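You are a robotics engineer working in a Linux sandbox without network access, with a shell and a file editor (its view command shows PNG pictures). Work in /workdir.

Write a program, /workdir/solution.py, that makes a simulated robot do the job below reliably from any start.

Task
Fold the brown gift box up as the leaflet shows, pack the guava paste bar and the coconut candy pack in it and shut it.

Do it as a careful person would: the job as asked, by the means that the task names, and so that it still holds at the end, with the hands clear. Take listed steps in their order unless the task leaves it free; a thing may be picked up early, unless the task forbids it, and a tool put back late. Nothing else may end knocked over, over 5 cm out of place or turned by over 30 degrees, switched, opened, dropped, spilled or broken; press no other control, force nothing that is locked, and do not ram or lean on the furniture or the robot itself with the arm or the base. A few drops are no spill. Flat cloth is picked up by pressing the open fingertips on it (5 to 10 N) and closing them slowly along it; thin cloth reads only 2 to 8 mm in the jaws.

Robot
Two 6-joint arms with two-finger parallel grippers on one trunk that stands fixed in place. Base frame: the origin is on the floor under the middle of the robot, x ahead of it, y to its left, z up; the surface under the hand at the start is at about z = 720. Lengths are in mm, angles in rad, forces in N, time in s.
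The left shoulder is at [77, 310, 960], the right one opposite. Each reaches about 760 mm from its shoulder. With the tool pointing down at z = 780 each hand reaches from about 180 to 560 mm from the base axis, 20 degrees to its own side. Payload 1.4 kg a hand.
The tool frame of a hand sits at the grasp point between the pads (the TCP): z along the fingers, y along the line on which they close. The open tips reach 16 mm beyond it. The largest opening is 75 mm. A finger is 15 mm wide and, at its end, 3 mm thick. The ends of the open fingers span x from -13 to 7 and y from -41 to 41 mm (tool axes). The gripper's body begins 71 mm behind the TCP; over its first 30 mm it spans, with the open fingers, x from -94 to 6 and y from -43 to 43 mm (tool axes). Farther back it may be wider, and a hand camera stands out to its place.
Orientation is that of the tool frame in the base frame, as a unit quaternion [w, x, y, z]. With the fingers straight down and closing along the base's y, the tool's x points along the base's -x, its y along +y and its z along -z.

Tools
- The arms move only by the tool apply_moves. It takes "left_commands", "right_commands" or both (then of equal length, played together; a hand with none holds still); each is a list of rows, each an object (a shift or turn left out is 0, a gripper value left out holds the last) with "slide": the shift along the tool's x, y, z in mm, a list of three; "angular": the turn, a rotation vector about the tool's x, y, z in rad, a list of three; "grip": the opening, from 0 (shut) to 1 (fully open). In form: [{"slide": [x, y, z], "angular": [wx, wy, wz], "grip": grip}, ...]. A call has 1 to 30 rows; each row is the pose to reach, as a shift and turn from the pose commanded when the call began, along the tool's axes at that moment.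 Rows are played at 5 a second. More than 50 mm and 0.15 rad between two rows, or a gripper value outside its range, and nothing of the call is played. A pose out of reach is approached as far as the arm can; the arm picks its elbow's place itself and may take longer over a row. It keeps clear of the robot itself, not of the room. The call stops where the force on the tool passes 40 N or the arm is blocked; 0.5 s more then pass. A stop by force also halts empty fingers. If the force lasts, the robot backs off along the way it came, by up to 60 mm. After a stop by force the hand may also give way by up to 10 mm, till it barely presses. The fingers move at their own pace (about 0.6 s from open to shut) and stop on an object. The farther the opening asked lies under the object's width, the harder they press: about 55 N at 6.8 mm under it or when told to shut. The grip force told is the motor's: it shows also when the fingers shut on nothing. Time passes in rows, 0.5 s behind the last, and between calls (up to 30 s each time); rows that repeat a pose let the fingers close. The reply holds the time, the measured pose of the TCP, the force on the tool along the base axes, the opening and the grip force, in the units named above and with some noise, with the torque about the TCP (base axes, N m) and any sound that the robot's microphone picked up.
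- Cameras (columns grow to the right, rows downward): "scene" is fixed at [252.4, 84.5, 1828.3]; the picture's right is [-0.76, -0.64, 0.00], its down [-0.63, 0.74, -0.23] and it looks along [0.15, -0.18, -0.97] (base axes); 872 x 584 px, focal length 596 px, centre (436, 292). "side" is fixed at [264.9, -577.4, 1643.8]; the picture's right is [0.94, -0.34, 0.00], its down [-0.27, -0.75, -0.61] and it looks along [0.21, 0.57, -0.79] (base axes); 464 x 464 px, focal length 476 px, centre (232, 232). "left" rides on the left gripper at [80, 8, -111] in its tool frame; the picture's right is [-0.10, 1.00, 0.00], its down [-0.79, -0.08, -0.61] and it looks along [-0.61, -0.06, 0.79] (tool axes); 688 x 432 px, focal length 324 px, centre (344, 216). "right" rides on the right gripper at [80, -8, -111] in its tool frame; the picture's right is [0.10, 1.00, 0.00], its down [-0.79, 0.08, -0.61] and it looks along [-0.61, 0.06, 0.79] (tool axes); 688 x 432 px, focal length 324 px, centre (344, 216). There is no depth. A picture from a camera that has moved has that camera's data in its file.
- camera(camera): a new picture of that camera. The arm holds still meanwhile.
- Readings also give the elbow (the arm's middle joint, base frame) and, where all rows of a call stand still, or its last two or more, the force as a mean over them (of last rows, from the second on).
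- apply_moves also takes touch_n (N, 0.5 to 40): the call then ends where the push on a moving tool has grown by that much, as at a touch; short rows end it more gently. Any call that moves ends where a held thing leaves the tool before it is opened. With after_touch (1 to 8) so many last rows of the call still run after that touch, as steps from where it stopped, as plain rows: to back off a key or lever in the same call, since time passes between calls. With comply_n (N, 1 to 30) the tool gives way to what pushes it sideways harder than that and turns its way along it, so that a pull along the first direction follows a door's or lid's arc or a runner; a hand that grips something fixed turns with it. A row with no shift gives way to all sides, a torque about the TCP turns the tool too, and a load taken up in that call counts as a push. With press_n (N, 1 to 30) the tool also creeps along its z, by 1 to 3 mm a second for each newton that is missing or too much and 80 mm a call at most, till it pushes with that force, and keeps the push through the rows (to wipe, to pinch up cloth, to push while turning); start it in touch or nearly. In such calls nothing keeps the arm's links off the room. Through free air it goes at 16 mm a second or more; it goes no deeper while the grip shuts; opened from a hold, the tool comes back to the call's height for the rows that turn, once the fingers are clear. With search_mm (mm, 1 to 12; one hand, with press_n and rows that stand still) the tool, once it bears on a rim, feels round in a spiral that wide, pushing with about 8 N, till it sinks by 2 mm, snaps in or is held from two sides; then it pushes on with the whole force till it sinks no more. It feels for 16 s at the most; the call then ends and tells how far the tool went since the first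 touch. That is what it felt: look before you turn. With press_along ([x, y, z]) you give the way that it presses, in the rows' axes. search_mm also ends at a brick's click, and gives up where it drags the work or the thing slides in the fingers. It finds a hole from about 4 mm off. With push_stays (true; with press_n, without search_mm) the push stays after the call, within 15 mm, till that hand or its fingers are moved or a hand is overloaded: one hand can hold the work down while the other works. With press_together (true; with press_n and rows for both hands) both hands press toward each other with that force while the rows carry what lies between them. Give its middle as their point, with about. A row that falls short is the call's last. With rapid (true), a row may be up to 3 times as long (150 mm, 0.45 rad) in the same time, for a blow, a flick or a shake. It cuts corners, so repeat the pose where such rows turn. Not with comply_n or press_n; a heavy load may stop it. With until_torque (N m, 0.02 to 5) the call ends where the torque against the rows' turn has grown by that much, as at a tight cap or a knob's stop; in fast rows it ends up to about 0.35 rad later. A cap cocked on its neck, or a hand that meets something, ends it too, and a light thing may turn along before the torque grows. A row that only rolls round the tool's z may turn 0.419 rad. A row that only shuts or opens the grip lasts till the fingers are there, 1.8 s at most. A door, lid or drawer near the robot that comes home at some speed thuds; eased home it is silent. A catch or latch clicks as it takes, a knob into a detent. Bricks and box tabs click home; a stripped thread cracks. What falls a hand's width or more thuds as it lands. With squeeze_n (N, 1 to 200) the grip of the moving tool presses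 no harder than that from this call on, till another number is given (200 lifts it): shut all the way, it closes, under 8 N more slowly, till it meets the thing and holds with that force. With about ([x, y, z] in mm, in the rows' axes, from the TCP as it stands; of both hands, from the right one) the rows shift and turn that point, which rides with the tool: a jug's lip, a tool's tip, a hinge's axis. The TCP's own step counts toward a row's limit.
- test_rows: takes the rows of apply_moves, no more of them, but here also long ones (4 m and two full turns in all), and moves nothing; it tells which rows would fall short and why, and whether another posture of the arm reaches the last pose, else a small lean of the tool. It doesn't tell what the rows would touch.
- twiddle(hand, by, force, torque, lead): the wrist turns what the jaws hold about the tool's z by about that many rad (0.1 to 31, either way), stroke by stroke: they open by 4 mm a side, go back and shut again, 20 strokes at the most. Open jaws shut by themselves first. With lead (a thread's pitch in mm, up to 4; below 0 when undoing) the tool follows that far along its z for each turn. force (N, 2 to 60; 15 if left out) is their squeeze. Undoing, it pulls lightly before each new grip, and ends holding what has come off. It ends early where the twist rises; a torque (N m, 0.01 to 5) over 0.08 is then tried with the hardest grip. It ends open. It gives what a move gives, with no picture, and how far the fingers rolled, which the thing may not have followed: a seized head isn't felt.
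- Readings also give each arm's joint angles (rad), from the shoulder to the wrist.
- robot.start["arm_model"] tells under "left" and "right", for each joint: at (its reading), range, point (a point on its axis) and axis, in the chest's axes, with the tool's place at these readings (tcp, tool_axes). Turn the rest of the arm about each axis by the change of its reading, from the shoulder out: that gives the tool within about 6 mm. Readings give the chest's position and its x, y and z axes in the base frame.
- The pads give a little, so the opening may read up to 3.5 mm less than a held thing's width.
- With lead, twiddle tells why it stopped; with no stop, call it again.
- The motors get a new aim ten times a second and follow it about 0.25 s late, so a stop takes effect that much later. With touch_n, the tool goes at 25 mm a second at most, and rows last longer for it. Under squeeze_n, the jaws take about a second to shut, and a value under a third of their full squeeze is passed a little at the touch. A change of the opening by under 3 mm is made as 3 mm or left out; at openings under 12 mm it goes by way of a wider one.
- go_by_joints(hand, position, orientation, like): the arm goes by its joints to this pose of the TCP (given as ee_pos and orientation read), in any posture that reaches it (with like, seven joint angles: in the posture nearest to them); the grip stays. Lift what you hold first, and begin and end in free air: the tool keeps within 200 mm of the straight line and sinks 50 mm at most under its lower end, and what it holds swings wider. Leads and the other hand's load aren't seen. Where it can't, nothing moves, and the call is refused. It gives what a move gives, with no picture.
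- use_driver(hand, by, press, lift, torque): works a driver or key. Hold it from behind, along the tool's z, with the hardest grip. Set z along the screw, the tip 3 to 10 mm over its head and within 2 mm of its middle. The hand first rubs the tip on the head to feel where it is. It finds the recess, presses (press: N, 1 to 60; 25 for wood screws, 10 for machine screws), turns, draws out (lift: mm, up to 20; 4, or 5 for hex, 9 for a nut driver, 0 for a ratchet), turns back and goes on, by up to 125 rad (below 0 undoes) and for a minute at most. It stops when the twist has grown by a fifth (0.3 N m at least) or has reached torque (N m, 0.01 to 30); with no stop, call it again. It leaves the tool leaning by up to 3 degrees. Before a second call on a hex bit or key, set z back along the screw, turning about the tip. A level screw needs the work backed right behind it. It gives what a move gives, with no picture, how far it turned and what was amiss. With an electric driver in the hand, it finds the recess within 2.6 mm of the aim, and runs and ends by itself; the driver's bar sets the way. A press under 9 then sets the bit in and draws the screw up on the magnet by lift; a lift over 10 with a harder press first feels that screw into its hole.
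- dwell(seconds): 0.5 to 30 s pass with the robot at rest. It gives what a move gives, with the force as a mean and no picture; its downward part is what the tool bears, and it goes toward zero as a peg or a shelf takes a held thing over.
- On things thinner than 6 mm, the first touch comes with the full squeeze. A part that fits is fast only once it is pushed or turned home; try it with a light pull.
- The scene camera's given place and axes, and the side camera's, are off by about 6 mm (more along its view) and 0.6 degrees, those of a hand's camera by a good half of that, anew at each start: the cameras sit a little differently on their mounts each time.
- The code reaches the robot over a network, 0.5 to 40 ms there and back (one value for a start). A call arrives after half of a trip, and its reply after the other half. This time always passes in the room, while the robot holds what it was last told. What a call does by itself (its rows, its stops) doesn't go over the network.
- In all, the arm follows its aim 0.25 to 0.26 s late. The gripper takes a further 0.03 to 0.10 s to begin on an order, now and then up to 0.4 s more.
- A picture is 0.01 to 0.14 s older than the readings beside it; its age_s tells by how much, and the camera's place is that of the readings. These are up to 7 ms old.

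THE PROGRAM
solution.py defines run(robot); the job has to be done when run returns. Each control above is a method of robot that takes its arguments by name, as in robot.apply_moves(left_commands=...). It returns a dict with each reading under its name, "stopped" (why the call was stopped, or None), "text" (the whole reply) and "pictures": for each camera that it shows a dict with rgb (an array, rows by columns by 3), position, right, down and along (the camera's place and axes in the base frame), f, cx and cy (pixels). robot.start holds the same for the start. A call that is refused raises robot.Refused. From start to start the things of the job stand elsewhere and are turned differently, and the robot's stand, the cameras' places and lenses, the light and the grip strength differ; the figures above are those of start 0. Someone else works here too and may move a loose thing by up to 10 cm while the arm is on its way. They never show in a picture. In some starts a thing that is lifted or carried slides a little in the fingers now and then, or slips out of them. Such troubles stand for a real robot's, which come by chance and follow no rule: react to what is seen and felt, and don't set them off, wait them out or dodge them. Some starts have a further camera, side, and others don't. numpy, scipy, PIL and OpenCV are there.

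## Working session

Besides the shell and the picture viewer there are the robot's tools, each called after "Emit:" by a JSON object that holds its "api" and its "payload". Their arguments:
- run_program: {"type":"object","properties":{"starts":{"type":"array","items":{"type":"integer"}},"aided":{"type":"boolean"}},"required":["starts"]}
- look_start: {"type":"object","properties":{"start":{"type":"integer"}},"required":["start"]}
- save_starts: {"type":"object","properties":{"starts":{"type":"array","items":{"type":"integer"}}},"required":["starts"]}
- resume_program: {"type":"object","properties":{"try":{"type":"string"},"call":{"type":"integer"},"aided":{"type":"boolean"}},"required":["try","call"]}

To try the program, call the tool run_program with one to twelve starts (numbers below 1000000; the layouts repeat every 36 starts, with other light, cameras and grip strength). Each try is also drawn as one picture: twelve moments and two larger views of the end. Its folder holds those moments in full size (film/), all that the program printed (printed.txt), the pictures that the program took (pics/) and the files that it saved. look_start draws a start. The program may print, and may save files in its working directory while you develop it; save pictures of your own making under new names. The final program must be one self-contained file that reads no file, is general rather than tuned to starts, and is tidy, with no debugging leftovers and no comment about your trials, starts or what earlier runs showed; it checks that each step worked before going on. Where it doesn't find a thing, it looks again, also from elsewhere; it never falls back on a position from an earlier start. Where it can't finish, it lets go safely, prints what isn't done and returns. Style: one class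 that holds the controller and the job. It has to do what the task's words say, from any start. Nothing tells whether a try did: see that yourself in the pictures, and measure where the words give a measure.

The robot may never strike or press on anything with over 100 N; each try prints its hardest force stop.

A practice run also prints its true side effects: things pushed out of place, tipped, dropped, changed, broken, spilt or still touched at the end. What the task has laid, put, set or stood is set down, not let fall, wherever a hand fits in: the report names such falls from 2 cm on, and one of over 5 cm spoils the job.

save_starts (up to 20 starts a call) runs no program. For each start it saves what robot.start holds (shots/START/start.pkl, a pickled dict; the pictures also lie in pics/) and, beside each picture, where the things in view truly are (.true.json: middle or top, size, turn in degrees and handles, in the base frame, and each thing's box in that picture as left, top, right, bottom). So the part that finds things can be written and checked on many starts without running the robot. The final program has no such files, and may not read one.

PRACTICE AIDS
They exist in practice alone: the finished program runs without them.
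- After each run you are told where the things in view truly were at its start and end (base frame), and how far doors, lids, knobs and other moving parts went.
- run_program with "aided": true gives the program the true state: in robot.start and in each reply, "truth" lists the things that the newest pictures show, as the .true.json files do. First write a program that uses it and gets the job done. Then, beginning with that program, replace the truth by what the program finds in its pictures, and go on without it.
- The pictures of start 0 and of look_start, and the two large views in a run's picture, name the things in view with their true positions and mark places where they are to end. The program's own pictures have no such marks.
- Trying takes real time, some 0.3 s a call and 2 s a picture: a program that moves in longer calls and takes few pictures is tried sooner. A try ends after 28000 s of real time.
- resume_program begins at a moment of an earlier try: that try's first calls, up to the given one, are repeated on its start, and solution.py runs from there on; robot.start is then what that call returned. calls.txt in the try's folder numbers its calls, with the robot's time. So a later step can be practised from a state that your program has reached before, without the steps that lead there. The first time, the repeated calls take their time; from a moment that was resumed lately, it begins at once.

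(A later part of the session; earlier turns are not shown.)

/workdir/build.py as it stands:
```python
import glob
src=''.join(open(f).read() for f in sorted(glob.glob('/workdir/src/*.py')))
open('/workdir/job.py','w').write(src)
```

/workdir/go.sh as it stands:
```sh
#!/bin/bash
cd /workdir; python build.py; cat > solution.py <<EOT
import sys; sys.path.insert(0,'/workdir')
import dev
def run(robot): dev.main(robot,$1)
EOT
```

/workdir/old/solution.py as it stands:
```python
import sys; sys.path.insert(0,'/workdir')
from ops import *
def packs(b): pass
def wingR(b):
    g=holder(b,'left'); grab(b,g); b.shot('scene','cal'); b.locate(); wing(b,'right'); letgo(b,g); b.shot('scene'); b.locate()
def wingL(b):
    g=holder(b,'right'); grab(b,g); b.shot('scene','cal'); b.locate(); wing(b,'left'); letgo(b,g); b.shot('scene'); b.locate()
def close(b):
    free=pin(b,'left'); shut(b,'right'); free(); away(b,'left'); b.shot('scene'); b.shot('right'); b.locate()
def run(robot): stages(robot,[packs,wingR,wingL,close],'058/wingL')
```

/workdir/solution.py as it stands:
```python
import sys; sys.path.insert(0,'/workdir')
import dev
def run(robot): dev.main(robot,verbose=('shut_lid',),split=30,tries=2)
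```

```bash
cd /workdir && cat src/f_sides.py; cat dev.py; cat tr.sh; cat sm.py
```

```text
    # ---- The side walls. Each hand works on its own side while the other holds the box.

    def fold_ear(self, hand, name):
        """Sweeps an ear far inward with the shut fingertips, so that it springs back to square."""
        s = SIGN[hand]

        def key(angle, gap=0):
            crease = self.hinge(name, angle)
            point = at(crease, (0, 34, -1.5 - gap))
            point += crease[:3, 0] * (TABLE + 22 - point[2]) / crease[2, 0]
            rotation = self.box['pose'][:3, :3] @ (
                lean(90 + 90 * s, 40) if 'front' in name
                else lean(90 + s * np.interp(angle, (30, 140), (90, 52)), 53, 90 * s))
            normal = crease[:3, 2]
            return frame(rotation, point - normal * (np.abs(normal @ rotation[:, :2]) @ (5.5, 2.6)), TIP), 0

        self.hold_box(OTHER[hand])
        start = min(self.angle(name), 75)
        gap = np.interp(start, (-40, 0), (27, 14))
        self.travel(hand, backed(key(start, gap)[0], 60), 0)
        self.look_again(hand)
        self.track(hand, (backed(key(start, gap)[0], 30), 0), key(start, gap), step=15)
        self.track(hand, *map(key, np.arange(135, start, -20)[::-1]), key(152), key(152), gain=0.7, step=7)
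        self.wait(5)
        self.move(hand, *map(key, range(135, 70, -15)), key(70, 10), (backed(key(70, 10)[0], 60), 0), step=12)
        self.expect(**{name: 87})
        self.withdraw(hand)
        self.observe(hand, unsure=['back', name])

    def straighten_back(self, hand):
        """Pushes the back wall upright, so that its ear comes to lie within the side wall's reach."""
        s = SIGN[hand]

        def key(angle, gap=0):
            rotation = self.box['pose'][:3, :3] @ lean(90 + 90 * s, 63, 90 * s)
            return frame(rotation, at(self.hinge('back', angle), (76 * s, 32, -7.5 - gap)), TIP), 0

        start = key(min(self.angle('back') - 12, 60), 12)
        self.travel(hand, backed(start[0], 90), 0)
        self.move(hand, start)
        self.move(hand, key(65), key(80), step=6)
        self.track(hand, key(90), key(93), key(93), gain=0.8)
        self.move(hand, key(80), key(68), key(65, 5), (backed(key(65, 5)[0], 90), 0), step=8)
        self.expect(back=88)

    def side_key(self, hand, point, tilt, width=0, beta=24, along=15, rows=1):
        """The upper fingertip at a point (out, up) from the side wall's crease."""
        s = SIGN[hand]
        rotation = rx(-tilt) @ ry(s * beta) @ axes((0, 0, -1), (0, -s, 0))
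        return self.hinge(f'{hand} outer', 0) @ frame(rotation, (s * along, *point), finger(s, width)), width, rows

    @staticmethod
    def inner_point(outer, bend):
        """The middle of the inner wall, for an angle of the outer wall and the bend between the two."""
        return 63 * cos_sin(outer) + 7 * cos_sin(outer + bend / 2) + 35 * cos_sin(outer + bend)

    def raise_side(self, hand):
        """Gets a fingertip under the side wall while the box is tipped up, and stands the wall upright."""
        first = not self.latched

        def under(angle, width=0):
            return self.side_key(hand, self.inner_point(angle, 10) + 2 * cos_sin(angle - 80), 63, width)

        beside, above = self.side_key(hand, (160, 25), 60), self.side_key(hand, (160, 90), 55)
        self.travel(hand, self.side_key(hand, (150, 60), 55, along=25)[0], 0)
        self.look_again(hand)
        self.work_wall(self.wall_key(88, height=1.5, rows=4), self.wall_key(90, height=32 if first else 22))
        self.move(hand, *[self.side_key(hand, point, 63, 0, 10, 25)
                          for point in ((150, 15), (145, 7), (100, 7), (100, 20))], step=12)
        wall = 78 if first else 89
        self.work_wall(self.wall_key(wall, height=1.5), self.wall_key(wall, 20, rows=5))
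        if first:
            self.move(hand, *map(under, (15, 20, 25, 30, 35, 40, 45, 50, 40, 30, 20, 12)), beside, above, step=10)
            self.expect(**{f'{hand} outer': 17})
            self.work_wall(self.wall_key(90, 20, rows=4))
            self.straighten_back(hand)
            self.travel(hand, above[0], 0)
            self.look_again(hand)
            self.move(hand, beside, under(10), step=15)
        self.move(hand, *[under(angle, np.interp(angle, (30, 75), (0, 60))) for angle in range(15, 90, 5)],
                  self.side_key(hand, self.inner_point(88, 10) + (2, 0), 63, 60), step=8)

    def roll_side(self, hand):
        """The lower finger backs the outer wall while the upper one rolls the inner wall over and in."""

        def rolled(bend):
            upper = self.inner_point(90, bend) + 1.5 * cos_sin(bend) + (0, np.interp(bend, (60, 120), (0, 3)))
            lower = (np.interp(bend, (10, 60, 120, 160), (24, 8, 3, 1.5)), np.interp(bend, (10, 90, 180), (48, 42, 31)))
            out, up = lower - upper
            return self.side_key(hand, upper, np.degrees(np.arctan2(-up, out)), np.hypot(out, up),
                                 np.interp(bend, (60, 145), (24, 32)), np.interp(bend, (60, 145), (15, 8)), 2)

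        self.track(hand, *map(rolled, range(25, 150, 15)), gain=0.5)

    def squeeze_side(self, hand):
        """One finger backs the outer wall's top; the other pushes the inner wall home and strokes it down."""

        def key(height, width, rows=3, tilt=0):
            return self.side_key(hand, (2.5 - width, height), tilt, width, 32, 2, rows)

        def stroke(outward, weight):
            pose = self.side_key(hand, (-8, 20), -6, 14.5, 32, 2)[0]
            force = self.box['pose'][:3, :3] @ (SIGN[hand] * outward, 0, -weight)
            return self.pushing(hand, pose, force), 14.5, 4

        if at(self.aim[hand], TIP)[2] > TABLE + 70:
            self.travel(hand, key(85, 30)[0], 30)
            self.look_again(hand)
            self.track(hand, key(75, 30), gain=0.8)
        self.track(hand, key(24, 30, 4), key(12, 30, 4), gain=0.5)
        self.move(hand, key(12, 26), key(13, 23), key(15, 20), key(17, 17, tilt=-3), step=8)
        clicks = self.clicks
        for outward in (5, 8):
            if self.clicks == clicks:
                self.track(hand, stroke(0, 0), stroke(0, 0))
                self.move(hand, stroke(outward, 0))
            for weight in (3, 6, 9, 12):
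                if self.clicks == clicks and at(self.pose[hand], TIP)[2] > TABLE + 12:
                    self.move(hand, stroke(outward, weight))
        self.move(hand, (self.pose[hand], 14.5, 3), key(20, 30, 4))
        self.move(hand, (raised(self.aim[hand], 75), 30))

    def seat_side(self, hand):
        """Presses on top of the rolled wall, so that its tab goes deep into the floor's slot."""
        s = SIGN[hand]

        def key(height, weight=0, rows=1):
            pose = self.on_box(lean(90 + 72 * s, 72, 90 * s), (72 * s, -2, height))
            return self.bearing(hand, pose, weight, TIP - (0, 0, 8)), 0, rows

        self.travel(hand, key(92)[0], 0)
        self.move(hand, key(76), key(69, rows=2), key(67, 4, 3), key(66, 9, 3), key(66, 14, 3), key(66, 14, 2),
                  key(69, rows=3), key(92), step=15)

    def stands(self, side):
        return self.angle(f'{side} outer') > 80 and self.angle(f'{side} strip') + self.angle(f'{side} inner') > 150

    def build_side(self, hand):
        creases = {f'{hand} {name}': angle for name, angle in SIDE_CREASES.items()}
        self.hold_box(OTHER[hand])
        clicks = self.clicks
        if not self.stands(hand):
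            self.raise_side(hand)
            self.roll_side(hand)
        self.squeeze_side(hand)
        self.expect(**creases)
        self.seat_side(hand)
        self.withdraw(hand)
        if self.clicks > clicks:
            self.latched.append(hand)
            self.expect(back=89, **creases)
        self.observe(hand, unsure=['back', *list(creases)[:3]])

    # ---- The lid.

    def fold_tuck(self, hand):
        """Grips the tuck flap by its faces, and bends the lid back and the flap far over."""
        s = SIGN[hand]

        def key(lid, tuck, width, rows=1, out=0):
            rotation = rz(-58 * s) @ axes((0, -1, 0), (0, 0, s))
            return backed(self.hinge('tuck', tuck, lid=lid) @ frame(rotation, (42 * s, 30, 0), TIP), out), width, rows

        self.hold_box(OTHER[hand])
        self.travel(hand, key(self.angle('lid'), self.angle('tuck'), 40, out=60)[0], 40)
        self.look_again(hand)
        start = np.array([self.angle('lid'), self.angle('tuck')])
        self.track(hand, key(*start, 40, out=20), key(*start, 40))
        self.move(hand, key(*start, 15, 2), key(*start, 0, 4), squeeze_n=20)
        gripped = self.opening(hand) > 0.8
        if gripped:
            self.move(hand, *[key(*start + share * ((-62, 118) - start), 0, 2)
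                              for share in (0.15, 0.3, 0.45, 0.6, 0.8, 1, 1)], step=10)
            self.wait(2)
            self.move(hand, key(-45, 90, 0), key(-32, 68, 0, 3), step=12)
            self.expect(lid=-25, tuck=60)
        self.move(hand, (self.aim[hand], 40, 4), (backed(self.aim[hand], 70), 40), step=12, squeeze_n=200)
        self.withdraw(hand)
        self.observe(hand, unsure=['lid', 'tuck'])

    def fold_wing(self, hand):
        """One finger backs the lid while the other sweeps the wing far over."""
        s, name = SIGN[hand], f'{hand} wing'

        def key(out, ahead, width, along=55, force=(0, 0), rows=1):
            lid = self.hinge('lid')
            rotation = self.box['pose'][:3, :3] @ rx(self.angle('lid')) @ lean(90 + 78 * s, 72)
            tip = finger(np.sign(rotation[:, 1] @ lid[:3, 2]), width)
            pose = frame(rotation, at(lid, (s * out, along, ahead)), tip)
            return self.pushing(hand, pose, lid[:3, :3] @ (s * force[0], 0, force[1]), tip), width, rows

        def swept(angle, effort=1, rows=1):
            radius, lead, gap, along, force = (np.interp(angle, (0, 15, 60, 90, 120, 160), values) for values in (
                (44, 44, 44, 41, 35, 31), (0, 8, 8, 0, 1, 1.5), (16, 16, 16, 12, 6, 2.5), (55, 55, 55, 52, 43, 42),
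                (1, 1.5, 2, 2, 2, 2)))
            cos, sin = cos_sin(angle)
            ahead = radius * sin + lead
            return key(76.5 + radius * cos, ahead, ahead + gap, along, effort * force * np.array([-sin, max(cos, 0)]), rows)

        self.hold_box(OTHER[hand])
        self.travel(hand, key(165, -14, 6, 75)[0], 6)
        self.look_again(hand)
        self.track(hand, key(140, -14, 6), key(121, -14, 6), gain=0.7)
        self.track(hand, *map(swept, (0, 15, 30, 45, 60, 75, 90, 105, 120, 140)), swept(152, rows=2),
                   swept(158, rows=3), gain=0.3)
        self.wait(3)
        self.move(hand, *[swept(angle, 0) for angle in (140, 120, 105, 90)], key(100, 41, 53), key(150, 41, 53, 75),
                  step=10)
        self.expect(**{name: 92})
        self.withdraw(hand)
        self.observe(hand, unsure=['lid', name])

    def lid_rotation(self, hand, pitch):
        return self.box['pose'][:3, :3] @ rx(pitch) @ lean(90 + 90 * SIGN[hand], np.interp(pitch, (10, 40), (32, 18)))

    def lid_key(self, hand, lid, force=1.5, height=0, width=70, pitch=10):
        """The rear fingertip on the lid's outside."""
        s = SIGN[hand]
        crease, tip = self.hinge('lid', lid), finger(-s, width)
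        pose = frame(self.lid_rotation(hand, pitch), at(crease, (10 * s, 70, -3.5)) + (0, 0, height), tip)
        return self.pushing(hand, pose, force * crease[:3, 2], tip), width, 2

    def tuck_in(self, hand):
        """Leads the lid down by the tuck flap, and pinches the flap in behind the front wall."""
        s, helper = SIGN[hand], OTHER[hand]

        def pin(height, weight=0, rows=1):
            pose = self.on_box(lean(90 - 85 * s, 56), (-85.5 * s, -26, height), (5, 0, 15))
            return self.bearing(helper, pose, weight), 30, rows

        def on_tuck(lid, tuck, radius, width, pitch, height=0, force=(0, 0), rows=1):
            point = at(self.hinge('tuck', tuck, lid=lid), (10 * s, radius, -1.5)) + (0, 0, height)
            pose = frame(self.lid_rotation(hand, pitch), point, finger(s, width))
            return self.pushing(hand, pose, self.hinge('lid', lid)[:3, :3] @ (0, -force[0], force[1])), width, rows

        def pinched(lid, tuck, radius, gap=0):
            pose = inv(self.hinge('lid', lid)) @ on_tuck(lid, tuck, radius, 0, lid - 18)[0]
            width = min((at(pose, TIP)[2] + 3) / abs(pose[2, 1]) + gap, 72)
            return on_tuck(lid, tuck, radius, width, lid - 18, force=(2, 1), rows=2)

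        self.release_box()
        self.travel(helper, pin(110)[0], 30)
        self.look_again(helper)
        self.track(helper, pin(80), pin(70), gain=0.8)
        self.move(helper, pin(65, rows=2), pin(64, 14, 4))
        self.travel(hand, on_tuck(self.angle('lid'), self.angle('tuck') - 5, 36, 72, 18, 40)[0], 72)
        self.look_again(hand)
        lid, tuck = self.angle('lid'), self.angle('tuck')
        stages = [*np.linspace((min(lid, 10), tuck + 5, 36, 72, 18), (10, 80, 36, 72, 8), 4)[1:],
                  (20, 84, 38, 72, 8), (30, 90, 38, 60, 12)]
        self.track(hand, on_tuck(lid, tuck, 36, 72, 18, 8), *[on_tuck(*stage) for stage in stages if stage[0] > lid],
                   pinched(38, 100, 38, 6), pinched(44, 120, 38), pinched(52, 124, 37), pinched(58, 122, 36),
                   pinched(64, 118, 34), gain=0.5)
        self.track(hand, self.lid_key(hand, 66, width=42, pitch=38), self.lid_key(hand, 68, width=55, pitch=24),
                   self.lid_key(hand, 70), gain=0.3)
        self.move(helper, pin(66, rows=3), (raised(backed(pin(66)[0], 50), 20), 30))

    def shut_lid(self, hand):
        """Presses the lid home; first tucks its flap in, unless that is done."""
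        if self.angle('lid') > 68:
            self.travel(hand, self.lid_key(hand, self.angle('lid'), 0, 50)[0], 70)
            self.look_again(hand)
        else:
            self.tuck_in(hand)
        self.track(hand, self.lid_key(hand, 80), self.lid_key(hand, 88), gain=0.4)
        self.move(hand, self.lid_key(hand, 90, 4), self.lid_key(hand, 90, 8), self.lid_key(hand, 90, 8), step=8)
        self.wait(3)
        self.move(hand, *[self.lid_key(hand, 90, 0, height) for height in (0, 30, 90)], step=10)
        self.expect(lid=89, tuck=90)
        self.withdraw(*HANDS)
        self.observe(*HANDS, unsure=['lid', 'tuck'])
import sys,os,glob,pickle,time,copy,traceback,importlib
import numpy as np
import job
from job import *
np.set_printoptions(precision=1,suppress=True,linewidth=200)
TR={'front wall':'front','back wall':'back','lid':'lid','tuck flap':'tuck'}
for w in HANDS:
    TR.update({w+' outer wall':w+' outer',w+' wall top':w+' strip',w+' inner wall':w+' inner',w+' front ear':w+' front ear',w+' back ear':w+' back ear',w+' lid wing':w+' wing'})
def short(n): return n.replace('left ','L').replace('right ','R').replace('front ear','fe').replace('back ear','be')
def true_box(T):
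    b=T['box']; a=[]; w=[]
    for n,t in T.items():
        if n in TR and BOX['panels'][TR[n]][0]=='floor' and not t.get('old'): a.append(BOX['panels'][TR[n]][1]); w.append(t['pivot'][:2])
    yaw=b['yaw']
    if not a: a=[(0,0)]; w=[b['centre'][:2]]
    a=np.array(a,float); w=np.array(w,float)
    if len(a)>2:
        za=(a-a.mean(0))@[1,1j]; zw=(w-w.mean(0))@[1,1j]; yaw=np.degrees(np.angle((zw*za.conj()).sum()))
    c=w.mean(0)-rz(yaw)[:2,:2]@a.mean(0)
    return on_table(*c,yaw),{TR[n]:t['now'] for n,t in T.items() if n in TR and not t.get('old')}
class Proxy:
    def __init__(s,robot,start=None,n=0,T=None):
        s.r=robot; s.n=n; s.start=start or robot.start; s.Refused=robot.Refused; s.T=T or {}; s.t=0; s.say=print; s.harvest(robot.start); s.hook=None
    def harvest(s,r):
        if r.get('truth'):
            for t in s.T.values(): t['old']=True
            for t in r['truth']: s.T[t['name'].replace('brown gift box','box').replace('box ','')]=dict(t)
        s.t=r.get('time',s.t)
    def __getattr__(s,name):
        def call(**k):
            s.n+=1; r=getattr(s.r,name)(**k); s.harvest(r)
            extra=[l for l in r['text'].split('\n') if not l.startswith(('left_','right_','time','chest','left joints','right joints','stops so'))]
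            if extra and name!='camera': s.say('   !!',[e[:150] for e in extra])
            if s.hook: s.hook(name,r)
            return r
        return call
class Stop(Exception): pass
NEW={}
SKIP=('A0','robot','log','scene','o','depth','index','skip','raw')
class Dev(GiftBoxJob):
    def __init__(s,robot,resume=None,**o):
        s.log=open('log.txt','w'); s.o=o; s.depth=0; s.index=0; s.skip=0; s.raw=[]; os.makedirs('rec',exist_ok=True)
        if robot.start.get('time',0)>0.5:
            S=os.path.basename(os.getcwd()).split('_')[1]; ck=None
            for f in sorted(glob.glob('/workdir/runs/*_%s/rec/ck*.pkl'%S))[::-1]:
                if int(os.path.basename(os.path.dirname(os.path.dirname(f)))[:3])<60: continue
                if resume and ('/%03d_'%resume) not in f: continue
                c=pickle.load(open(f,'rb')); L=c['state']['last']
                if abs(L['time']-robot.start['time'])<0.25 and all(np.abs(np.subtract(L[h+'_ee_pos'],robot.start[h+'_ee_pos'])).max()<1 for h in HANDS): ck=c; break
            print(f,file=s.log)
            s.robot=Proxy(robot,ck['start'],int(os.path.basename(f)[2:-4]),ck['T']); s.__dict__.update(ck['state']); s.skip=ck['index']
            for t in [s.box,*s.things.values(),*([s.grasp['box']] if s.grasp else [])]: t['shape']=SHAPES[t['shape']] if isinstance(t['shape'],str) else t['shape']
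            for k,v in NEW.items(): s.__dict__.setdefault(k,copy.deepcopy(v))
            s.robot.say=s.say; s.scene=ck['scene'] and s.prepare('scene',ck['scene']); s.rawscene=ck['scene']
        else:
            p=Proxy(robot); p.say=s.say; s.rawscene=None; super().__init__(p)
    def loud(s):
        st=[f.name for f in traceback.extract_stack() if f.filename.endswith('job.py')]
        return any(w in st for w in s.o.get('verbose',()))
    def play(s,paths,**k):
        if not s.loud() or any(f.name in ('travel','withdraw','hold_box','release_box') for f in traceback.extract_stack()): return super().play(paths,**k)
        n=s.o.get('split',30); L=len(next(iter(paths.values())))
        for i in range(0,L,n):
            super().play({h:p[i:i+n] for h,p in paths.items()},**k); k={}; s.trace(paths)
    def trace(s,hands):
        Bi=inv(s.box['pose']); txt=''
        for h in hands: txt+=f" {h[0]}{at(Bi,at(s.pose[h],TIP))} lag{Bi[:3,:3]@(at(s.aim[h],TIP)-at(s.pose[h],TIP))} w{s.opening(h):.1f}"
        if 'box' in s.robot.T:
            B,A=true_box(s.robot.T); o=s.__dict__.get('A0',{}); s.A0={**o,**A}
            txt+=''.join(f' {k[0]}{at(inv(B),s.robot.T[k]["centre"])}' for k in PACKS if s.o.get('tp') and k in s.robot.T and not s.robot.T[k].get('old'))+f" box{place_of(B)} t{s.robot.T['box']['tilt']:.0f} "+' '.join(f'{short(k)}={v:.0f}' for k,v in A.items() if abs(v-o.get(k,0))>0.9)
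            for k,v in A.items():
                if abs(v-o.get(k,0))<=0.9: s.A0[k]=o.get(k,0)
        s.say('    .',s.where().split('/')[-1],txt)
        for cam in s.o.get('shots',()):
            pic=s.robot.r.camera(camera=cam)['pictures'][cam]; s.robot.n+=1
    def say(s,*a): print(f'{s.robot.n:3d} {s.robot.t:4.0f}',*a,file=s.log,flush=True)
    def where(s):
        st=[f.name for f in traceback.extract_stack() if f.filename.endswith('job.py')]
        return '/'.join([x for x in st if x not in('run','work','until','fold','play','move','move_hands','on_flat','<lambda>','track','make_room','observe','view','<listcomp>')][-3:])
    def state(s): return copy.deepcopy({k:v for k,v in s.__dict__.items() if k not in SKIP+('rawscene',)})
    def until(s,aim,done,step,*a,**k):
        top=s.depth==0
        if top:
            s.index+=1
            if s.index<s.skip: return
        def wrapped(*a):
            s.say('  '*(s.depth-1)+'## '+aim,'cpu %.0f'%time.process_time())
            s.o['tries']=s.o.get('tries',999)-1
            if s.o['tries']<0: raise Stop
            try: step(*a)
            except Setback as e: s.say('   SETBACK',e,'in',[f.name for f in traceback.extract_tb(e.__traceback__)][1:]); raise
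        if top and not done():
            pickle.dump(dict(state=s.state(),start={k:v for k,v in s.robot.start.items() if k!='truth'},T=s.robot.T,index=s.index,scene=s.rawscene),open('rec/ck%d.pkl'%s.robot.n,'wb')); s.say('ck',s.robot.n)
            if s.o.get('stop') and s.o['stop'] in aim: raise Stop
            s.o['count']=s.o.get('count',99)-1
            if s.o['count']<0: raise Stop
        s.depth+=1
        try: super().until(aim,done,wrapped,*a,**k)
        finally: s.depth-=1
    def view(s,camera):
        pic=s.take(s.robot.camera(camera=camera))['pictures'][camera]; s.raw.append((camera,pic))
        if camera=='scene': s.rawscene=pic
        return s.prepare(camera,pic)
    def fit_box(s,views,*a,**k):
        rec=dict(state=s.state(),pics=s.raw[-len(views):],args=a,T=copy.deepcopy(s.robot.T),where=s.where()); s.raw=[]
        pickle.dump(rec,open('rec/obs%03d.pkl'%s.robot.n,'wb'))
        tips={h:at(s.pose[h],TIP) for h in HANDS}; t=time.process_time()
        super().fit_box(views,*a,**k)
        Bi=s.box['pose'][:3,:3].T
        txt=' '.join(f"{v['camera'][0]}{Bi@(at(s.pose[v['camera']],TIP)-tips[v['camera']])}" for v in views[1:] if v['camera'] in HANDS)
        if 'box' in s.robot.T:
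            B,A=true_box(s.robot.T); e=place_of(s.box['pose'])-place_of(B); e[2]=wrap(e[2])
            txt+=f' err{e} '+' '.join(f'{short(k)}={v:.0f}'+(f'({s.angle(k)-v:+.0f})' if abs(s.angle(k)-v)>2.5 else '') for k,v in A.items() if abs(v)>3 or abs(s.angle(k)-v)>3)
            if s.o.get('override'):
                bad={k:v for k,v in A.items() if abs(s.angle(k)-v)>s.o['override']}
                if bad: s.expect(**bad); txt+=' OVERRIDE'
        s.say('  obs',s.where(),place_of(s.box['pose']),txt)
    def sighting(s,view):
        pickle.dump(dict(state=s.state(),pics=s.raw[-1:] or [('scene',s.rawscene)],T=copy.deepcopy(s.robot.T)),open('rec/sight%03d.pkl'%s.robot.n,'wb'))
        r=super().sighting(view)
        if r is None: s.say('   no sighting',view['camera'])
        return r
    def find_fingertips(s,hand,views):
        m=s.mount[hand][:3,3].copy(); super().find_fingertips(hand,views); s.say('   tips',hand,m-s.mount[hand][:3,3])
    def adjust(s):
        t=time.process_time(); super().adjust()
        out=[]
        for g in s.sightings[-1][1]:
            c=g['camera']; pose=s.camera_pose(c,s.chain(c,g['joints']+s.error[c][:6])[0] if c in HANDS else g['given']); seen=s.box['pose']@g['seen']
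            out.append('%s%.1f'%(c[0],norm(at(pose,FOCUS)-at(seen,FOCUS))))
        s.say('   adjust %.0fs'%(time.process_time()-t),*out)
        for h in HANDS: e=s.error[h]; s.say('   ',h,np.degrees(e[:6]),e[6:9],np.degrees(e[9:12]),e[12:15],np.degrees(e[15:]))
        if 'box' in s.robot.T: s.say('    box err',place_of(inv(true_box(s.robot.T)[0])@s.box['pose']),'scene',s.error['scene'][:3],np.degrees(s.error['scene'][3:]))
    def survey(s,v): super().survey(v); s.sightings and s.say('   table',{k:np.round(v).tolist() for k,v in s.table.items()})
    def spot_pack(s,name,view,*a,**k):
        p,score=super().spot_pack(name,view,*a,**k); t=s.robot.T.get(name); txt=''
        if view['camera']!='scene': pickle.dump(dict(state=s.state(),pics=s.raw[-1:],name=name,args=a,T=copy.deepcopy(s.robot.T)),open('rec/pack%03d.pkl'%s.robot.n,'wb'))
        if t: e=place_of(p['pose'])-(*t['centre'][:2],t['yaw']); e[2]=(e[2]+90)%180-90; txt=f'err{e}'+' old'*bool(t.get('old'))
        if view['camera']!='scene' or s.o.get('packs') or (score>.62 and t and norm(e[:2])>20): s.say('   pack',name[:5],view['camera'],'%.2f'%score,place_of(p['pose']),txt)
        return p,score
def main(robot,cls=Dev,**o):
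    j=cls(robot,**o)
    try: j.run()
    except Stop: pass
    except Exception: j.say([l.strip() for l in traceback.format_exc().split('\n') if 'File' in l][-4:],traceback.format_exc().split('\n')[-2]); print('EXCEPTION')
    j.say('END cpu %.0f'%time.process_time())
def load(f,cls=GiftBoxJob):
    r=pickle.load(open(f,'rb')); j=cls.__new__(cls); j.__dict__.update(r['state']); return j,[j.prepare(*p) for p in r['pics']],r
#!/bin/bash
d=$(ls -d /workdir/runs/* | tail -1); grep -v "^/workdir" $d/log.txt | sed 's/ box\[[^]]*\] t[0-9]*//; s/  */ /g; s/stopped in row.*left the tool.*/freed/; s/\[ /[/g; s/^ *\([0-9]*\) [0-9]* /\1 /' | cut -c1-${W:-170} | tail -${1:-40}
import sys,glob,re,os
n=int(sys.argv[1]) if len(sys.argv)>1 else max(int(os.path.basename(d)[:3]) for d in glob.glob('runs/*'))
for d in sorted(glob.glob('runs/%03d_*'%n)):
    L=open(d+'/log.txt').read().split('\n'); steps=[]; out=[]
    for l in L:
        if '## ' in l: steps.append(l.split()[0]+':'+re.sub(r'the |panel|fold |side wall| paste bar| candy pack|aside','',l.split('## ')[1].split(' cpu')[0]).strip().replace('left ','L').replace('right ','R').replace(' ear','E').replace('  ',' '))
        elif 'SETBACK' in l or 'OVERRIDE' in l or 'Error' in l or 'no sight' in l: out.append(re.sub(r'\(the readings.*one| +',' ',l)[:250])
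    print('==',d[5:],L[-2]); print(' ',' | '.join(steps)); [print('  ',o) for o in out[:int(os.environ.get('M',6))]]
```

```bash
cd /workdir && ./go.sh "verbose=('shut_lid',),tries=2" && cat solution.py
```

```text
import sys; sys.path.insert(0,'/workdir')
import dev
def run(robot): dev.main(robot,verbose=('shut_lid',),tries=2)
```

Emit:
{"api": "resume_program", "payload": {"try": "069_start26", "call": 492, "aided": true}}

```text
start 26: the program ran to its end; ended at 857 s after 38 calls; force stops 0; side effects: none; picture: runs/076_start26/film.png
truly, at the start (base frame, mm): brown gift box middle [545.0, 3.0, 721.0], turned 73.0 degrees; guava paste bar middle [579.0, 349.0, 730.0], turned 37.0 degrees; brown gift box inside top [542.0, 4.0, 723.0], turned 73.0 degrees; coconut candy pack middle [471.0, -385.0, 729.0], turned -156.0 degrees; brown gift box right lid wing middle [418.0, 147.0, 721.0], turned to 0.0 degrees (shut 90.0, open 0.0); brown gift box tuck flap middle [314.0, 75.0, 721.0], turned to -0.0 degrees (shut 90.0, open 0.0); brown gift box lid middle [388.0, 52.0, 721.0], turned to -0.0 degrees (shut 90.0, open 0.0); brown gift box right back ear middle [499.0, 130.0, 721.0], turned to 0.0 degrees (shut 90.0, open 0.0); brown gift box back wall middle [466.0, 28.0, 721.0], turned to -0.0 degrees (shut 90.0, open 0.0); brown gift box left lid wing middle [359.0, -44.0, 721.0], turned to 0.0 degrees (shut 90.0, open 0.0); brown gift box right outer wall middle [581.0, 118.0, 721.0], turned to -0.0 degrees (shut 90.0, open 0.0); brown gift box right wall top middle [591.0, 151.0, 721.0], turned to -0.0 degrees (shut 90.0, open 0.0); brown gift box left back ear middle [436.0, -76.0, 721.0], turned to 0.0 degrees (shut 90.0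, open 0.0); brown gift box right inner wall middle [601.0, 183.0, 721.0], turned to -0.0 degrees (shut 90.0, open 0.0); brown gift box right front ear middle [655.0, 82.0, 721.0], turned to -0.0 degrees (shut 90.0, open 0.0); brown gift box left outer wall middle [510.0, -112.0, 721.0], turned to -0.0 degrees (shut 90.0, open 0.0)
truly, at the end (base frame, mm): brown gift box middle [421.0, -3.0, 721.0], turned -92.0 degrees; brown gift box right wall top middle [419.0, -88.0, 784.0], turned to 94.6 degrees (shut 90.0, open 0.0); brown gift box left wall top middle [424.0, 82.0, 784.0], turned to 94.7 degrees (shut 90.0, open 0.0); brown gift box right outer wall middle [419.0, -91.0, 753.0], turned to 89.6 degrees (shut 90.0, open 0.0); brown gift box left outer wall middle [424.0, 86.0, 753.0], turned to 89.6 degrees (shut 90.0, open 0.0); brown gift box right inner wall middle [419.0, -84.0, 753.0], turned to 84.7 degrees (shut 90.0, open 0.0); brown gift box right lid wing middle [421.0, -78.0, 759.0], turned to 93.5 degrees (shut 90.0, open 0.0); brown gift box left inner wall middle [424.0, 78.0, 753.0], turned to 84.6 degrees (shut 90.0, open 0.0); brown gift box left lid wing middle [425.0, 72.0, 759.0], turned to 95.8 degrees (shut 90.0, open 0.0); brown gift box lid middle [422.0, -3.0, 782.0], turned to 91.4 degrees (shut 90.0, open 0.0); brown gift box front wall middle [370.0, -1.0, 753.0], turned to 89.2 degrees (shut 90.0, open 0.0); brown gift box tuck flap middle [373.0, -1.0, 752.0], turned to 88.1 degrees (shut 90.0, open 0.0); brown gift box back wall middle [472.0, -4.0, 753.0], turned to 91.2 degrees (shut 90.0, open 0.0)
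truly, parts that move: brown gift box right lid wing turns from 90 (shut) to 0 (open) degrees: 0 at the start, 0 to 96.4 on the way, 93.5 at the end; brown gift box tuck flap turns from 90 (shut) to 0 (open) degrees: -0 at the start, -0 to 122.5 on the way, 88.1 at the end; brown gift box lid turns from 90 (shut) to 0 (open) degrees: -0 at the start, -24.9 to 91.4 on the way, 91.4 at the end; brown gift box right back ear turns from 90 (shut) to 0 (open) degrees: 0 at the start, 0 to 89.5 on the way, 89.5 at the end; brown gift box back wall turns from 90 (shut) to 0 (open) degrees: -0 at the start, -0 to 91.2 on the way, 91.2 at the end; brown gift box left lid wing turns from 90 (shut) to 0 (open) degrees: 0 at the start, 0 to 98.3 on the way, 95.8 at the end; brown gift box right outer wall turns from 90 (shut) to 0 (open) degrees: -0 at the start, -0 to 89.6 on the way, 89.6 at the end; brown gift box right wall top turns from 90 (shut) to 0 (open) degrees: -0 at the start, -0 to 94.7 on the way, 94.6 at the end
The box is folded, packed and shut.
```

```bash
cd /workdir && ./go.sh "" && cat src/g_packs.py
```

```text
    # ---- The packs.

    def room(self, points):
        """How far points on the table lie from the ways that the blank and the hands have still to go."""
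        room = np.full(len(points), np.inf)
        flat, work = self.flat_place(), self.work_place()
        lanes = [] if len(self.latched) == 2 else [(work[0] + SIDE_LANE[0], 0, *SIDE_LANE[1:])]
        places = [place_of(self.box['pose'])]
        if self.angle('back') < 50:
            places.append(places[0] + self.offset_from(flat))
            lanes.append((flat[0] + PLOUGH_LANE[0], -SIGN[self.lead] * PLOUGH_LANE[2] / 2, PLOUGH_LANE[1], PLOUGH_LANE[2] / 2))
        places.append(places[-1] + np.r_[work[:2] - places[-1][:2], wrap(work[2] - places[-1][2])])
        for k, (a, b) in enumerate(zip(places, places[1:]), 2):
            angles = {**self.box['angles'], **({'back': 90} if k == len(places) else {})}
            for place in np.linspace(a, b, 2 + int(abs(a[2] - b[2]) / 8)):
                blank = dict(shape=BOX, pose=on_table(*place), angles=angles)
                room = np.minimum(room, self.distance(blank, np.c_[points, np.full(len(points), TABLE + 2)]) - 12)
        for x, y, depth, length in lanes:
            room = np.minimum(room, (np.abs(points - (x, y)) - (depth, length)).max(1))
        return room

    @staticmethod
    def footprint(name, pose):
        return at(pose, SHAPES[name]['points'][::4])[:, :2]

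    def over_box(self, name):
        """How far the pack's nearest and farthest points lie outside the finished box's floor."""
        if len(self.latched) < 2 or name not in self.things:
            return np.inf, np.inf
        points = at(inv(self.box['pose']) @ self.things[name]['pose'], SHAPES[name]['points'])[:, :2]
        outside = (np.abs(points) - (80, 50)).max(1)
        return outside.min(), outside.max()

    @staticmethod
    def lookout(pose):
        """The pose, over a grip on a pack, from which the hand's camera sees all of the pack."""
        return raised(pose @ frame(np.eye(3), (22, 0, -50)), 32)

    def choose_grip(self, name, plain=False):
        """A hand, its pose on the pack, and that pose as seen from the pack; plain: fit for packing."""
        x, y, yaw = place_of(self.things[name]['pose'])
        level = 30 * (self.over_box(name)[0] < 0)
        for hand in HANDS[::1 if y > 0 else -1][:1 if plain else 2]:
            for tilt, shift, skew in PACK_GRIPS[:1] if plain else PACK_GRIPS:
                grip, options = frame(lean(0, tilt), (-shift, 0, 5), TIP), []
                for azimuth in (yaw + skew, yaw + skew + 180):
                    pose = raised(on_table(x, y, azimuth), level) @ grip
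                    margin = self.reachable(hand, [pose, raised(pose, 45), self.lookout(pose)])
                    options.append((min(margin, 60) + cos_sin(azimuth - 45 * SIGN[hand])[0], pose))
                margin, pose = max(options, key=lambda option: option[0])
                if margin > 9:
                    return hand, pose, grip
        return None

    def drag(self, name):
        """Slides a pack that the fingers cannot get round toward its side of the table, under a fingertip."""
        start = self.things[name]['pose'][:3, 3] + (0, 0, PACKS[name][2])
        hand = 'left' if start[1] > 0 else 'right'
        s, (dx, dy, _) = SIGN[hand], start - self.arm[hand]['points'][0]
        ways = [np.linspace(start, start + (*130 * cos_sin(heading), 0), 7) for heading in range(0, 360, 15)]
        way = min(ways, key=lambda way: norm(way[-1, :2] - (400, -s * 380))
                  + 3 * max(60 - self.distance(self.box, way[1:]).min(), 0))
        rotations = [lean(np.degrees(np.arctan2(dy, dx)), tilt, 90 * s) for tilt in (10, 25, 40, 55, 65)]
        rotation = next((rotation for rotation in rotations if self.reachable(
            hand, [frame(rotation, point, TIP) for point in (start + (0, 0, 40), start, way[-1])], 0) > 10), None)
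        if rotation is None:
            raise Setback(f'the {name} is out of reach')

        def key(point, height=0, weight=0, rows=1):
            return self.bearing(hand, frame(rotation, point + (0, 0, height), TIP), weight), 0, rows

        if hand == self.holder():
            self.release_box()
        self.travel(hand, key(start, 40)[0], 0)
        self.track(hand, key(start, 14), key(start, 8), gain=0.7)
        self.move(hand, key(start, rows=2), key(start, 0, 3, 3), *[key(point, 0, 3) for point in way], step=10)
        self.move(hand, key(way[-1], rows=2), key(way[-1], 60))
        self.things[name]['pose'] = on_table(*way[-1, :2], place_of(self.things[name]['pose'])[2])
        self.withdraw(hand, wide=True)
        self.observe()
        self.track_packs()

    def hover(self, name, plain):
        """Brings a hand close over a pack, following it till the hand's camera shows it where it is thought to be."""
        choice = self.choose_grip(name, plain)
        hand, doubted = choice and choice[0], False
        if hand and hand == self.holder():
            self.release_box()
        for _ in range(5):
            if not choice or choice[0] != hand:
                break
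            self.travel(hand, self.lookout(choice[1]), OPEN)
            pack, score = self.spot_pack(name, self.view(hand), self.things[name]['pose'][:2, 3])
            if score < 0.4:
                del self.things[name]
                raise Setback(f'the {name} is gone')
            self.things[name] = pack
            before, choice = choice, self.choose_grip(name, plain)
            if choice and choice[0] == hand and rows_between(before[1], choice[1], 22, 0.26) == 1:
                self.track(hand, (raised(choice[1], 45), OPEN), (raised(choice[1], 26), OPEN), step=15)
                close, score = self.spot_pack(name, self.view(hand), pack['pose'][:2, 3])
                if doubted or score > 0.35 and norm(close['pose'][:2, 3] - pack['pose'][:2, 3]) < 15:
                    return choice
                doubted = True
        raise Setback(f'the {name} does not lie within reach')

    def pick(self, name, plain=False):
        """Takes a pack up gently; returns the hand and its pose as seen from the pack."""
        hand, pose, grip = self.hover(name, plain)
        self.track(hand, (raised(pose, 8), OPEN), (pose, OPEN, 2), gain=0.7)
        self.move(hand, (self.aim[hand], 0, 7), squeeze_n=12)
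        self.things[name].update(held=hand, home=pose)
        self.carry_pack(name, raised(pose, 16))
        return hand, grip

    def in_fingers(self, name):
        hand = self.things.get(name, {}).get('held')
        return hand and abs(self.opening(hand) - PACKS[name][1] + 1) < 6

    def check_hold(self, name):
        if not self.in_fingers(name):
            raise Setback(f'the {name} is not in the fingers')

    def carry_pack(self, name, pose, *further):
        """Carries the pack in a straight line, turning it the way round that the wrist allows."""
        hand = self.things[name]['held']
        halfway = self.chain(hand, (self.aim_q[hand] + self.posture(hand, pose)[0]) / 2)[0]
        halfway[:3, 3] = (self.aim[hand][:3, 3] + pose[:3, 3]) / 2
        self.move(hand, *[(key, 0) for key in (halfway, pose, *further)])
        self.check_hold(name)

    def lower_pack(self, name, *poses):
        for pose in poses:
            self.track(self.things[name]['held'], (pose, 0), gain=0.7)
            self.check_hold(name)

    def put(self, name, pose, rise):
        """Lowers the hand with the pack to a pose, lets go and draws the hand up."""
        hand = self.things[name]['held']
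        self.lower_pack(name, *[raised(pose, height) for height in (10, 2, 0)])
        width = self.opening(hand) + 9
        self.move(hand, (self.aim[hand], width, 4))
        self.things[name] = dict(shape=SHAPES[name], pose=on_table(*place_of(pose)), angles={})
        self.move(hand, (raised(self.aim[hand], rise), width), squeeze_n=200)

    def put_back(self, name):
        """Sets a pack down where it was taken up."""
        home, here = self.things[name]['home'], self.pose[self.things[name]['held']]
        top = TABLE + (100 if norm(here[:2, 3] - self.box['pose'][:2, 3]) < 170 else 36)
        self.carry_pack(name, raised(here, max(top - here[2, 3], 0)))
        self.carry_pack(name, raised(home, top - home[2, 3]))
        self.put(name, home, 60)

    def parking_spots(self, name, hand):
        """Poses beside the work for a pack, the best first."""
        base, foot = self.arm[hand]['points'][0][:2], self.table['leaflet'][0]
        spots = [on_table(x, -SIGN[hand] * y, azimuth) for x in range(290, 580, 20) for y in range(320, 530, 15)
                 for azimuth in (0, -45, 45, 90 * SIGN[hand]) if 300 < norm((x, -SIGN[hand] * y) - base) < 500]
        prints = np.array([self.footprint(name, spot) for spot in spots])
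        points = prints.reshape(-1, 2)
        margins = [self.room(points), points[:, 0] - self.table['front'], foot - points[:, 0],
                   self.table['sides'][1] - points[:, 1], points[:, 1] - self.table['sides'][0]]
        for other in PACKS:
            if other != name and other in self.things:
                margins.append(norm(points - self.things[other]['pose'][:2, 3]) - 90)
        margins = np.min(margins, 0).reshape(len(spots), -1).min(1)
        here = self.things[name]['pose'][:2, 3]
        merits = np.minimum(margins, 30) - [norm(spot[:2, 3] - here) / 40 + 4 * abs(spot[1, 0]) for spot in spots]
        return [spots[k] for k in np.argsort(-merits)]

    def park(self, name):
        """Moves a pack out of the way, to where a hand takes it up easily."""
        if name not in self.things:
            return self.find_pack(name)
        if not self.choose_grip(name):
            return self.drag(name)
        hand, grip = self.pick(name)
        plain = frame(lean(0, PACK_GRIPS[0][0]), (0, 0, 5), TIP)
        goal = next((spot for spot in self.parking_spots(name, hand) if self.reachable(
            hand, [spot @ grip, spot @ plain, self.lookout(spot @ plain)]) > 20), self.things[name]['pose'])
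        self.carry_pack(name, raised(goal @ grip, 16))
        self.put(name, goal @ grip, 60)
        self.things[name]['pose'], self.parked[name] = goal, goal[:2, 3]
        self.withdraw(hand, wide=True)
        self.observe()

    def misplaced(self, name):
        pack = self.things.get(name)
        if not pack or not self.choose_grip(name, True):
            return True
        moved = name not in self.parked or norm(pack['pose'][:2, 3] - self.parked[name]) > 25
        return moved and self.room(self.footprint(name, pack['pose'])).min() < 0

    def track_packs(self):
        """Updates the loose packs from the scene camera's picture, and notes those that lie in the box."""
        for name in PACKS:
            if name not in self.packed:
                pack, score = self.spot_pack(name, self.scene)
                if score > 0.62:
                    self.things[name] = pack
                self.until(f'find the {name}', lambda: name in self.things, self.find_pack, name, tidy=False)
                if self.over_box(name)[1] < 9:
                    self.packed.append(name)
                    del self.things[name]

    def make_room(self):
        """Parks the loose packs that are in the way or hard to take."""
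        self.track_packs()
        for name in PACKS:
            self.until(f'move the {name} aside', lambda: name in self.packed or not self.misplaced(name),
                       self.park, name, tidy=False, tries=6)

    def pack(self, name):
        """Lays a pack into the box, along it and on top of what is there."""
        level = 3 + sum(PACKS[other][2] for other in self.packed)
        self.release_box()
        hand, grip = self.pick(name, plain=True)
        s = SIGN[hand]

        def goal(out=0, height=level):
            return self.box['pose'] @ frame(rz(90 + 90 * s), (s * out, 4, height)) @ grip

        self.carry_pack(name, goal(215, 16), goal(175, 82))
        self.observe(hand)
        self.carry_pack(name, goal(0, 82))
        self.lower_pack(name, goal(0, 74), goal(0, 50))
        self.put(name, goal(), 85 - level)
        self.withdraw(hand)
        self.observe(hand)
        self.track_packs()
```

Emit:
{"api": "resume_program", "payload": {"try": "069_start2", "call": 272, "aided": true}}

```text
start 2: the program ran to its end; ended at 828 s after 263 calls; force stops 0; side effects: none; picture: runs/077_start2/film.png
truly, at the start (base frame, mm): brown gift box middle [471.0, -177.0, 721.0], turned 136.0 degrees; guava paste bar middle [426.0, 210.0, 730.0], turned 43.0 degrees; brown gift box inside top [469.0, -180.0, 723.0], turned 136.0 degrees; coconut candy pack middle [481.0, -487.0, 729.0], turned -155.0 degrees; brown gift box tuck flap middle [303.0, -351.0, 721.0], turned to -0.0 degrees (shut 90.0, open 0.0); brown gift box lid middle [357.0, -295.0, 721.0], turned to -0.0 degrees (shut 90.0, open 0.0); brown gift box left lid wing middle [429.0, -365.0, 721.0], turned to 0.0 degrees (shut 90.0, open 0.0); brown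 gift box right lid wing middle [285.0, -226.0, 721.0], turned to 0.0 degrees (shut 90.0, open 0.0); brown gift box back wall middle [414.0, -237.0, 721.0], turned to -0.0 degrees (shut 90.0, open 0.0); brown gift box left back ear middle [492.0, -311.0, 721.0], turned to 0.0 degrees (shut 90.0, open 0.0)
truly, at the end (base frame, mm): brown gift box middle [412.0, 6.0, 721.0], turned -89.0 degrees; guava paste bar middle [416.0, 3.0, 733.0], turned -89.0 degrees; brown gift box inside top [416.0, 6.0, 723.0], turned -89.0 degrees; coconut candy pack middle [419.0, -2.0, 752.0], turned -88.0 degrees; brown gift box left wall top middle [410.0, 91.0, 784.0], turned to 94.8 degrees (shut 90.0, open 0.0); brown gift box right wall top middle [413.0, -79.0, 784.0], turned to 93.8 degrees (shut 90.0, open 0.0); brown gift box left outer wall middle [410.0, 95.0, 753.0], turned to 89.6 degrees (shut 90.0, open 0.0); brown gift box left front ear middle [381.0, 91.0, 752.0], turned to 89.4 degrees (shut 90.0, open 0.0); brown gift box left inner wall middle [411.0, 88.0, 753.0], turned to 84.5 degrees (shut 90.0, open 0.0); brown gift box right outer wall middle [414.0, -82.0, 753.0], turned to 89.6 degrees (shut 90.0, open 0.0); brown gift box right front ear middle [384.0, -79.0, 752.0], turned to 89.4 degrees (shut 90.0, open 0.0); brown gift box left lid wing middle [412.0, 80.0, 759.0], turned to 98.1 degrees (shut 90.0, open 0.0); brown gift box left back ear middle [439.0, 92.0, 751.0], turned to 89.5 degrees (shut 90.0, open 0.0); brown gift box right inner wall middle [413.0, -75.0, 753.0], turned to 85.5 degrees (shut 90.0, open 0.0); brown gift box right lid wing middle [415.0, -68.0, 759.0], turned to 97.6 degrees (shut 90.0, open 0.0); brown gift box right back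 ear middle [442.0, -78.0, 751.0], turned to 89.5 degrees (shut 90.0, open 0.0)
truly, parts that move: brown gift box tuck flap turns from 90 (shut) to 0 (open) degrees: -0 at the start, -0 to 115.6 on the way, 88.1 at the end; brown gift box lid turns from 90 (shut) to 0 (open) degrees: -0 at the start, -53 to 91.5 on the way, 91.4 at the end; brown gift box left lid wing turns from 90 (shut) to 0 (open) degrees: 0 at the start, -1.9 to 168.4 on the way, 98.1 at the end; brown gift box right lid wing turns from 90 (shut) to 0 (open) degrees: 0 at the start, 0 to 168.1 on the way, 97.6 at the end; brown gift box back wall turns from 90 (shut) to 0 (open) degrees: -0 at the start, -0 to 159.4 on the way, 90.9 at the end; brown gift box left back ear turns from 90 (shut) to 0 (open) degrees: 0 at the start, -72.3 to 144.3 on the way, 89.5 at the end; brown gift box right back ear turns from 90 (shut) to 0 (open) degrees: 0 at the start, -72.3 to 150.4 on the way, 89.5 at the end; brown gift box left outer wall turns from 90 (shut) to 0 (open) degrees: -0 at the start, -0 to 90.4 on the way, 89.6 at the end
The box is folded, packed and shut.
```

```bash
cd /workdir && python sm.py 77 && python build.py && cp job.py solution.py && grep -n "import" solution.py
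```

```text
== 077_start2 535  828 END cpu 15
  272:LbackE | 308:LfrontE | 327:lock left | 363:tuck | 376:pack guava | 404:pack coconut | 427:Rwing | 459:Lwing | 496:shut lid
7:import itertools
8:import re
10:import cv2
11:import numpy as np
12:from scipy.optimize import least_squares, minimize
```

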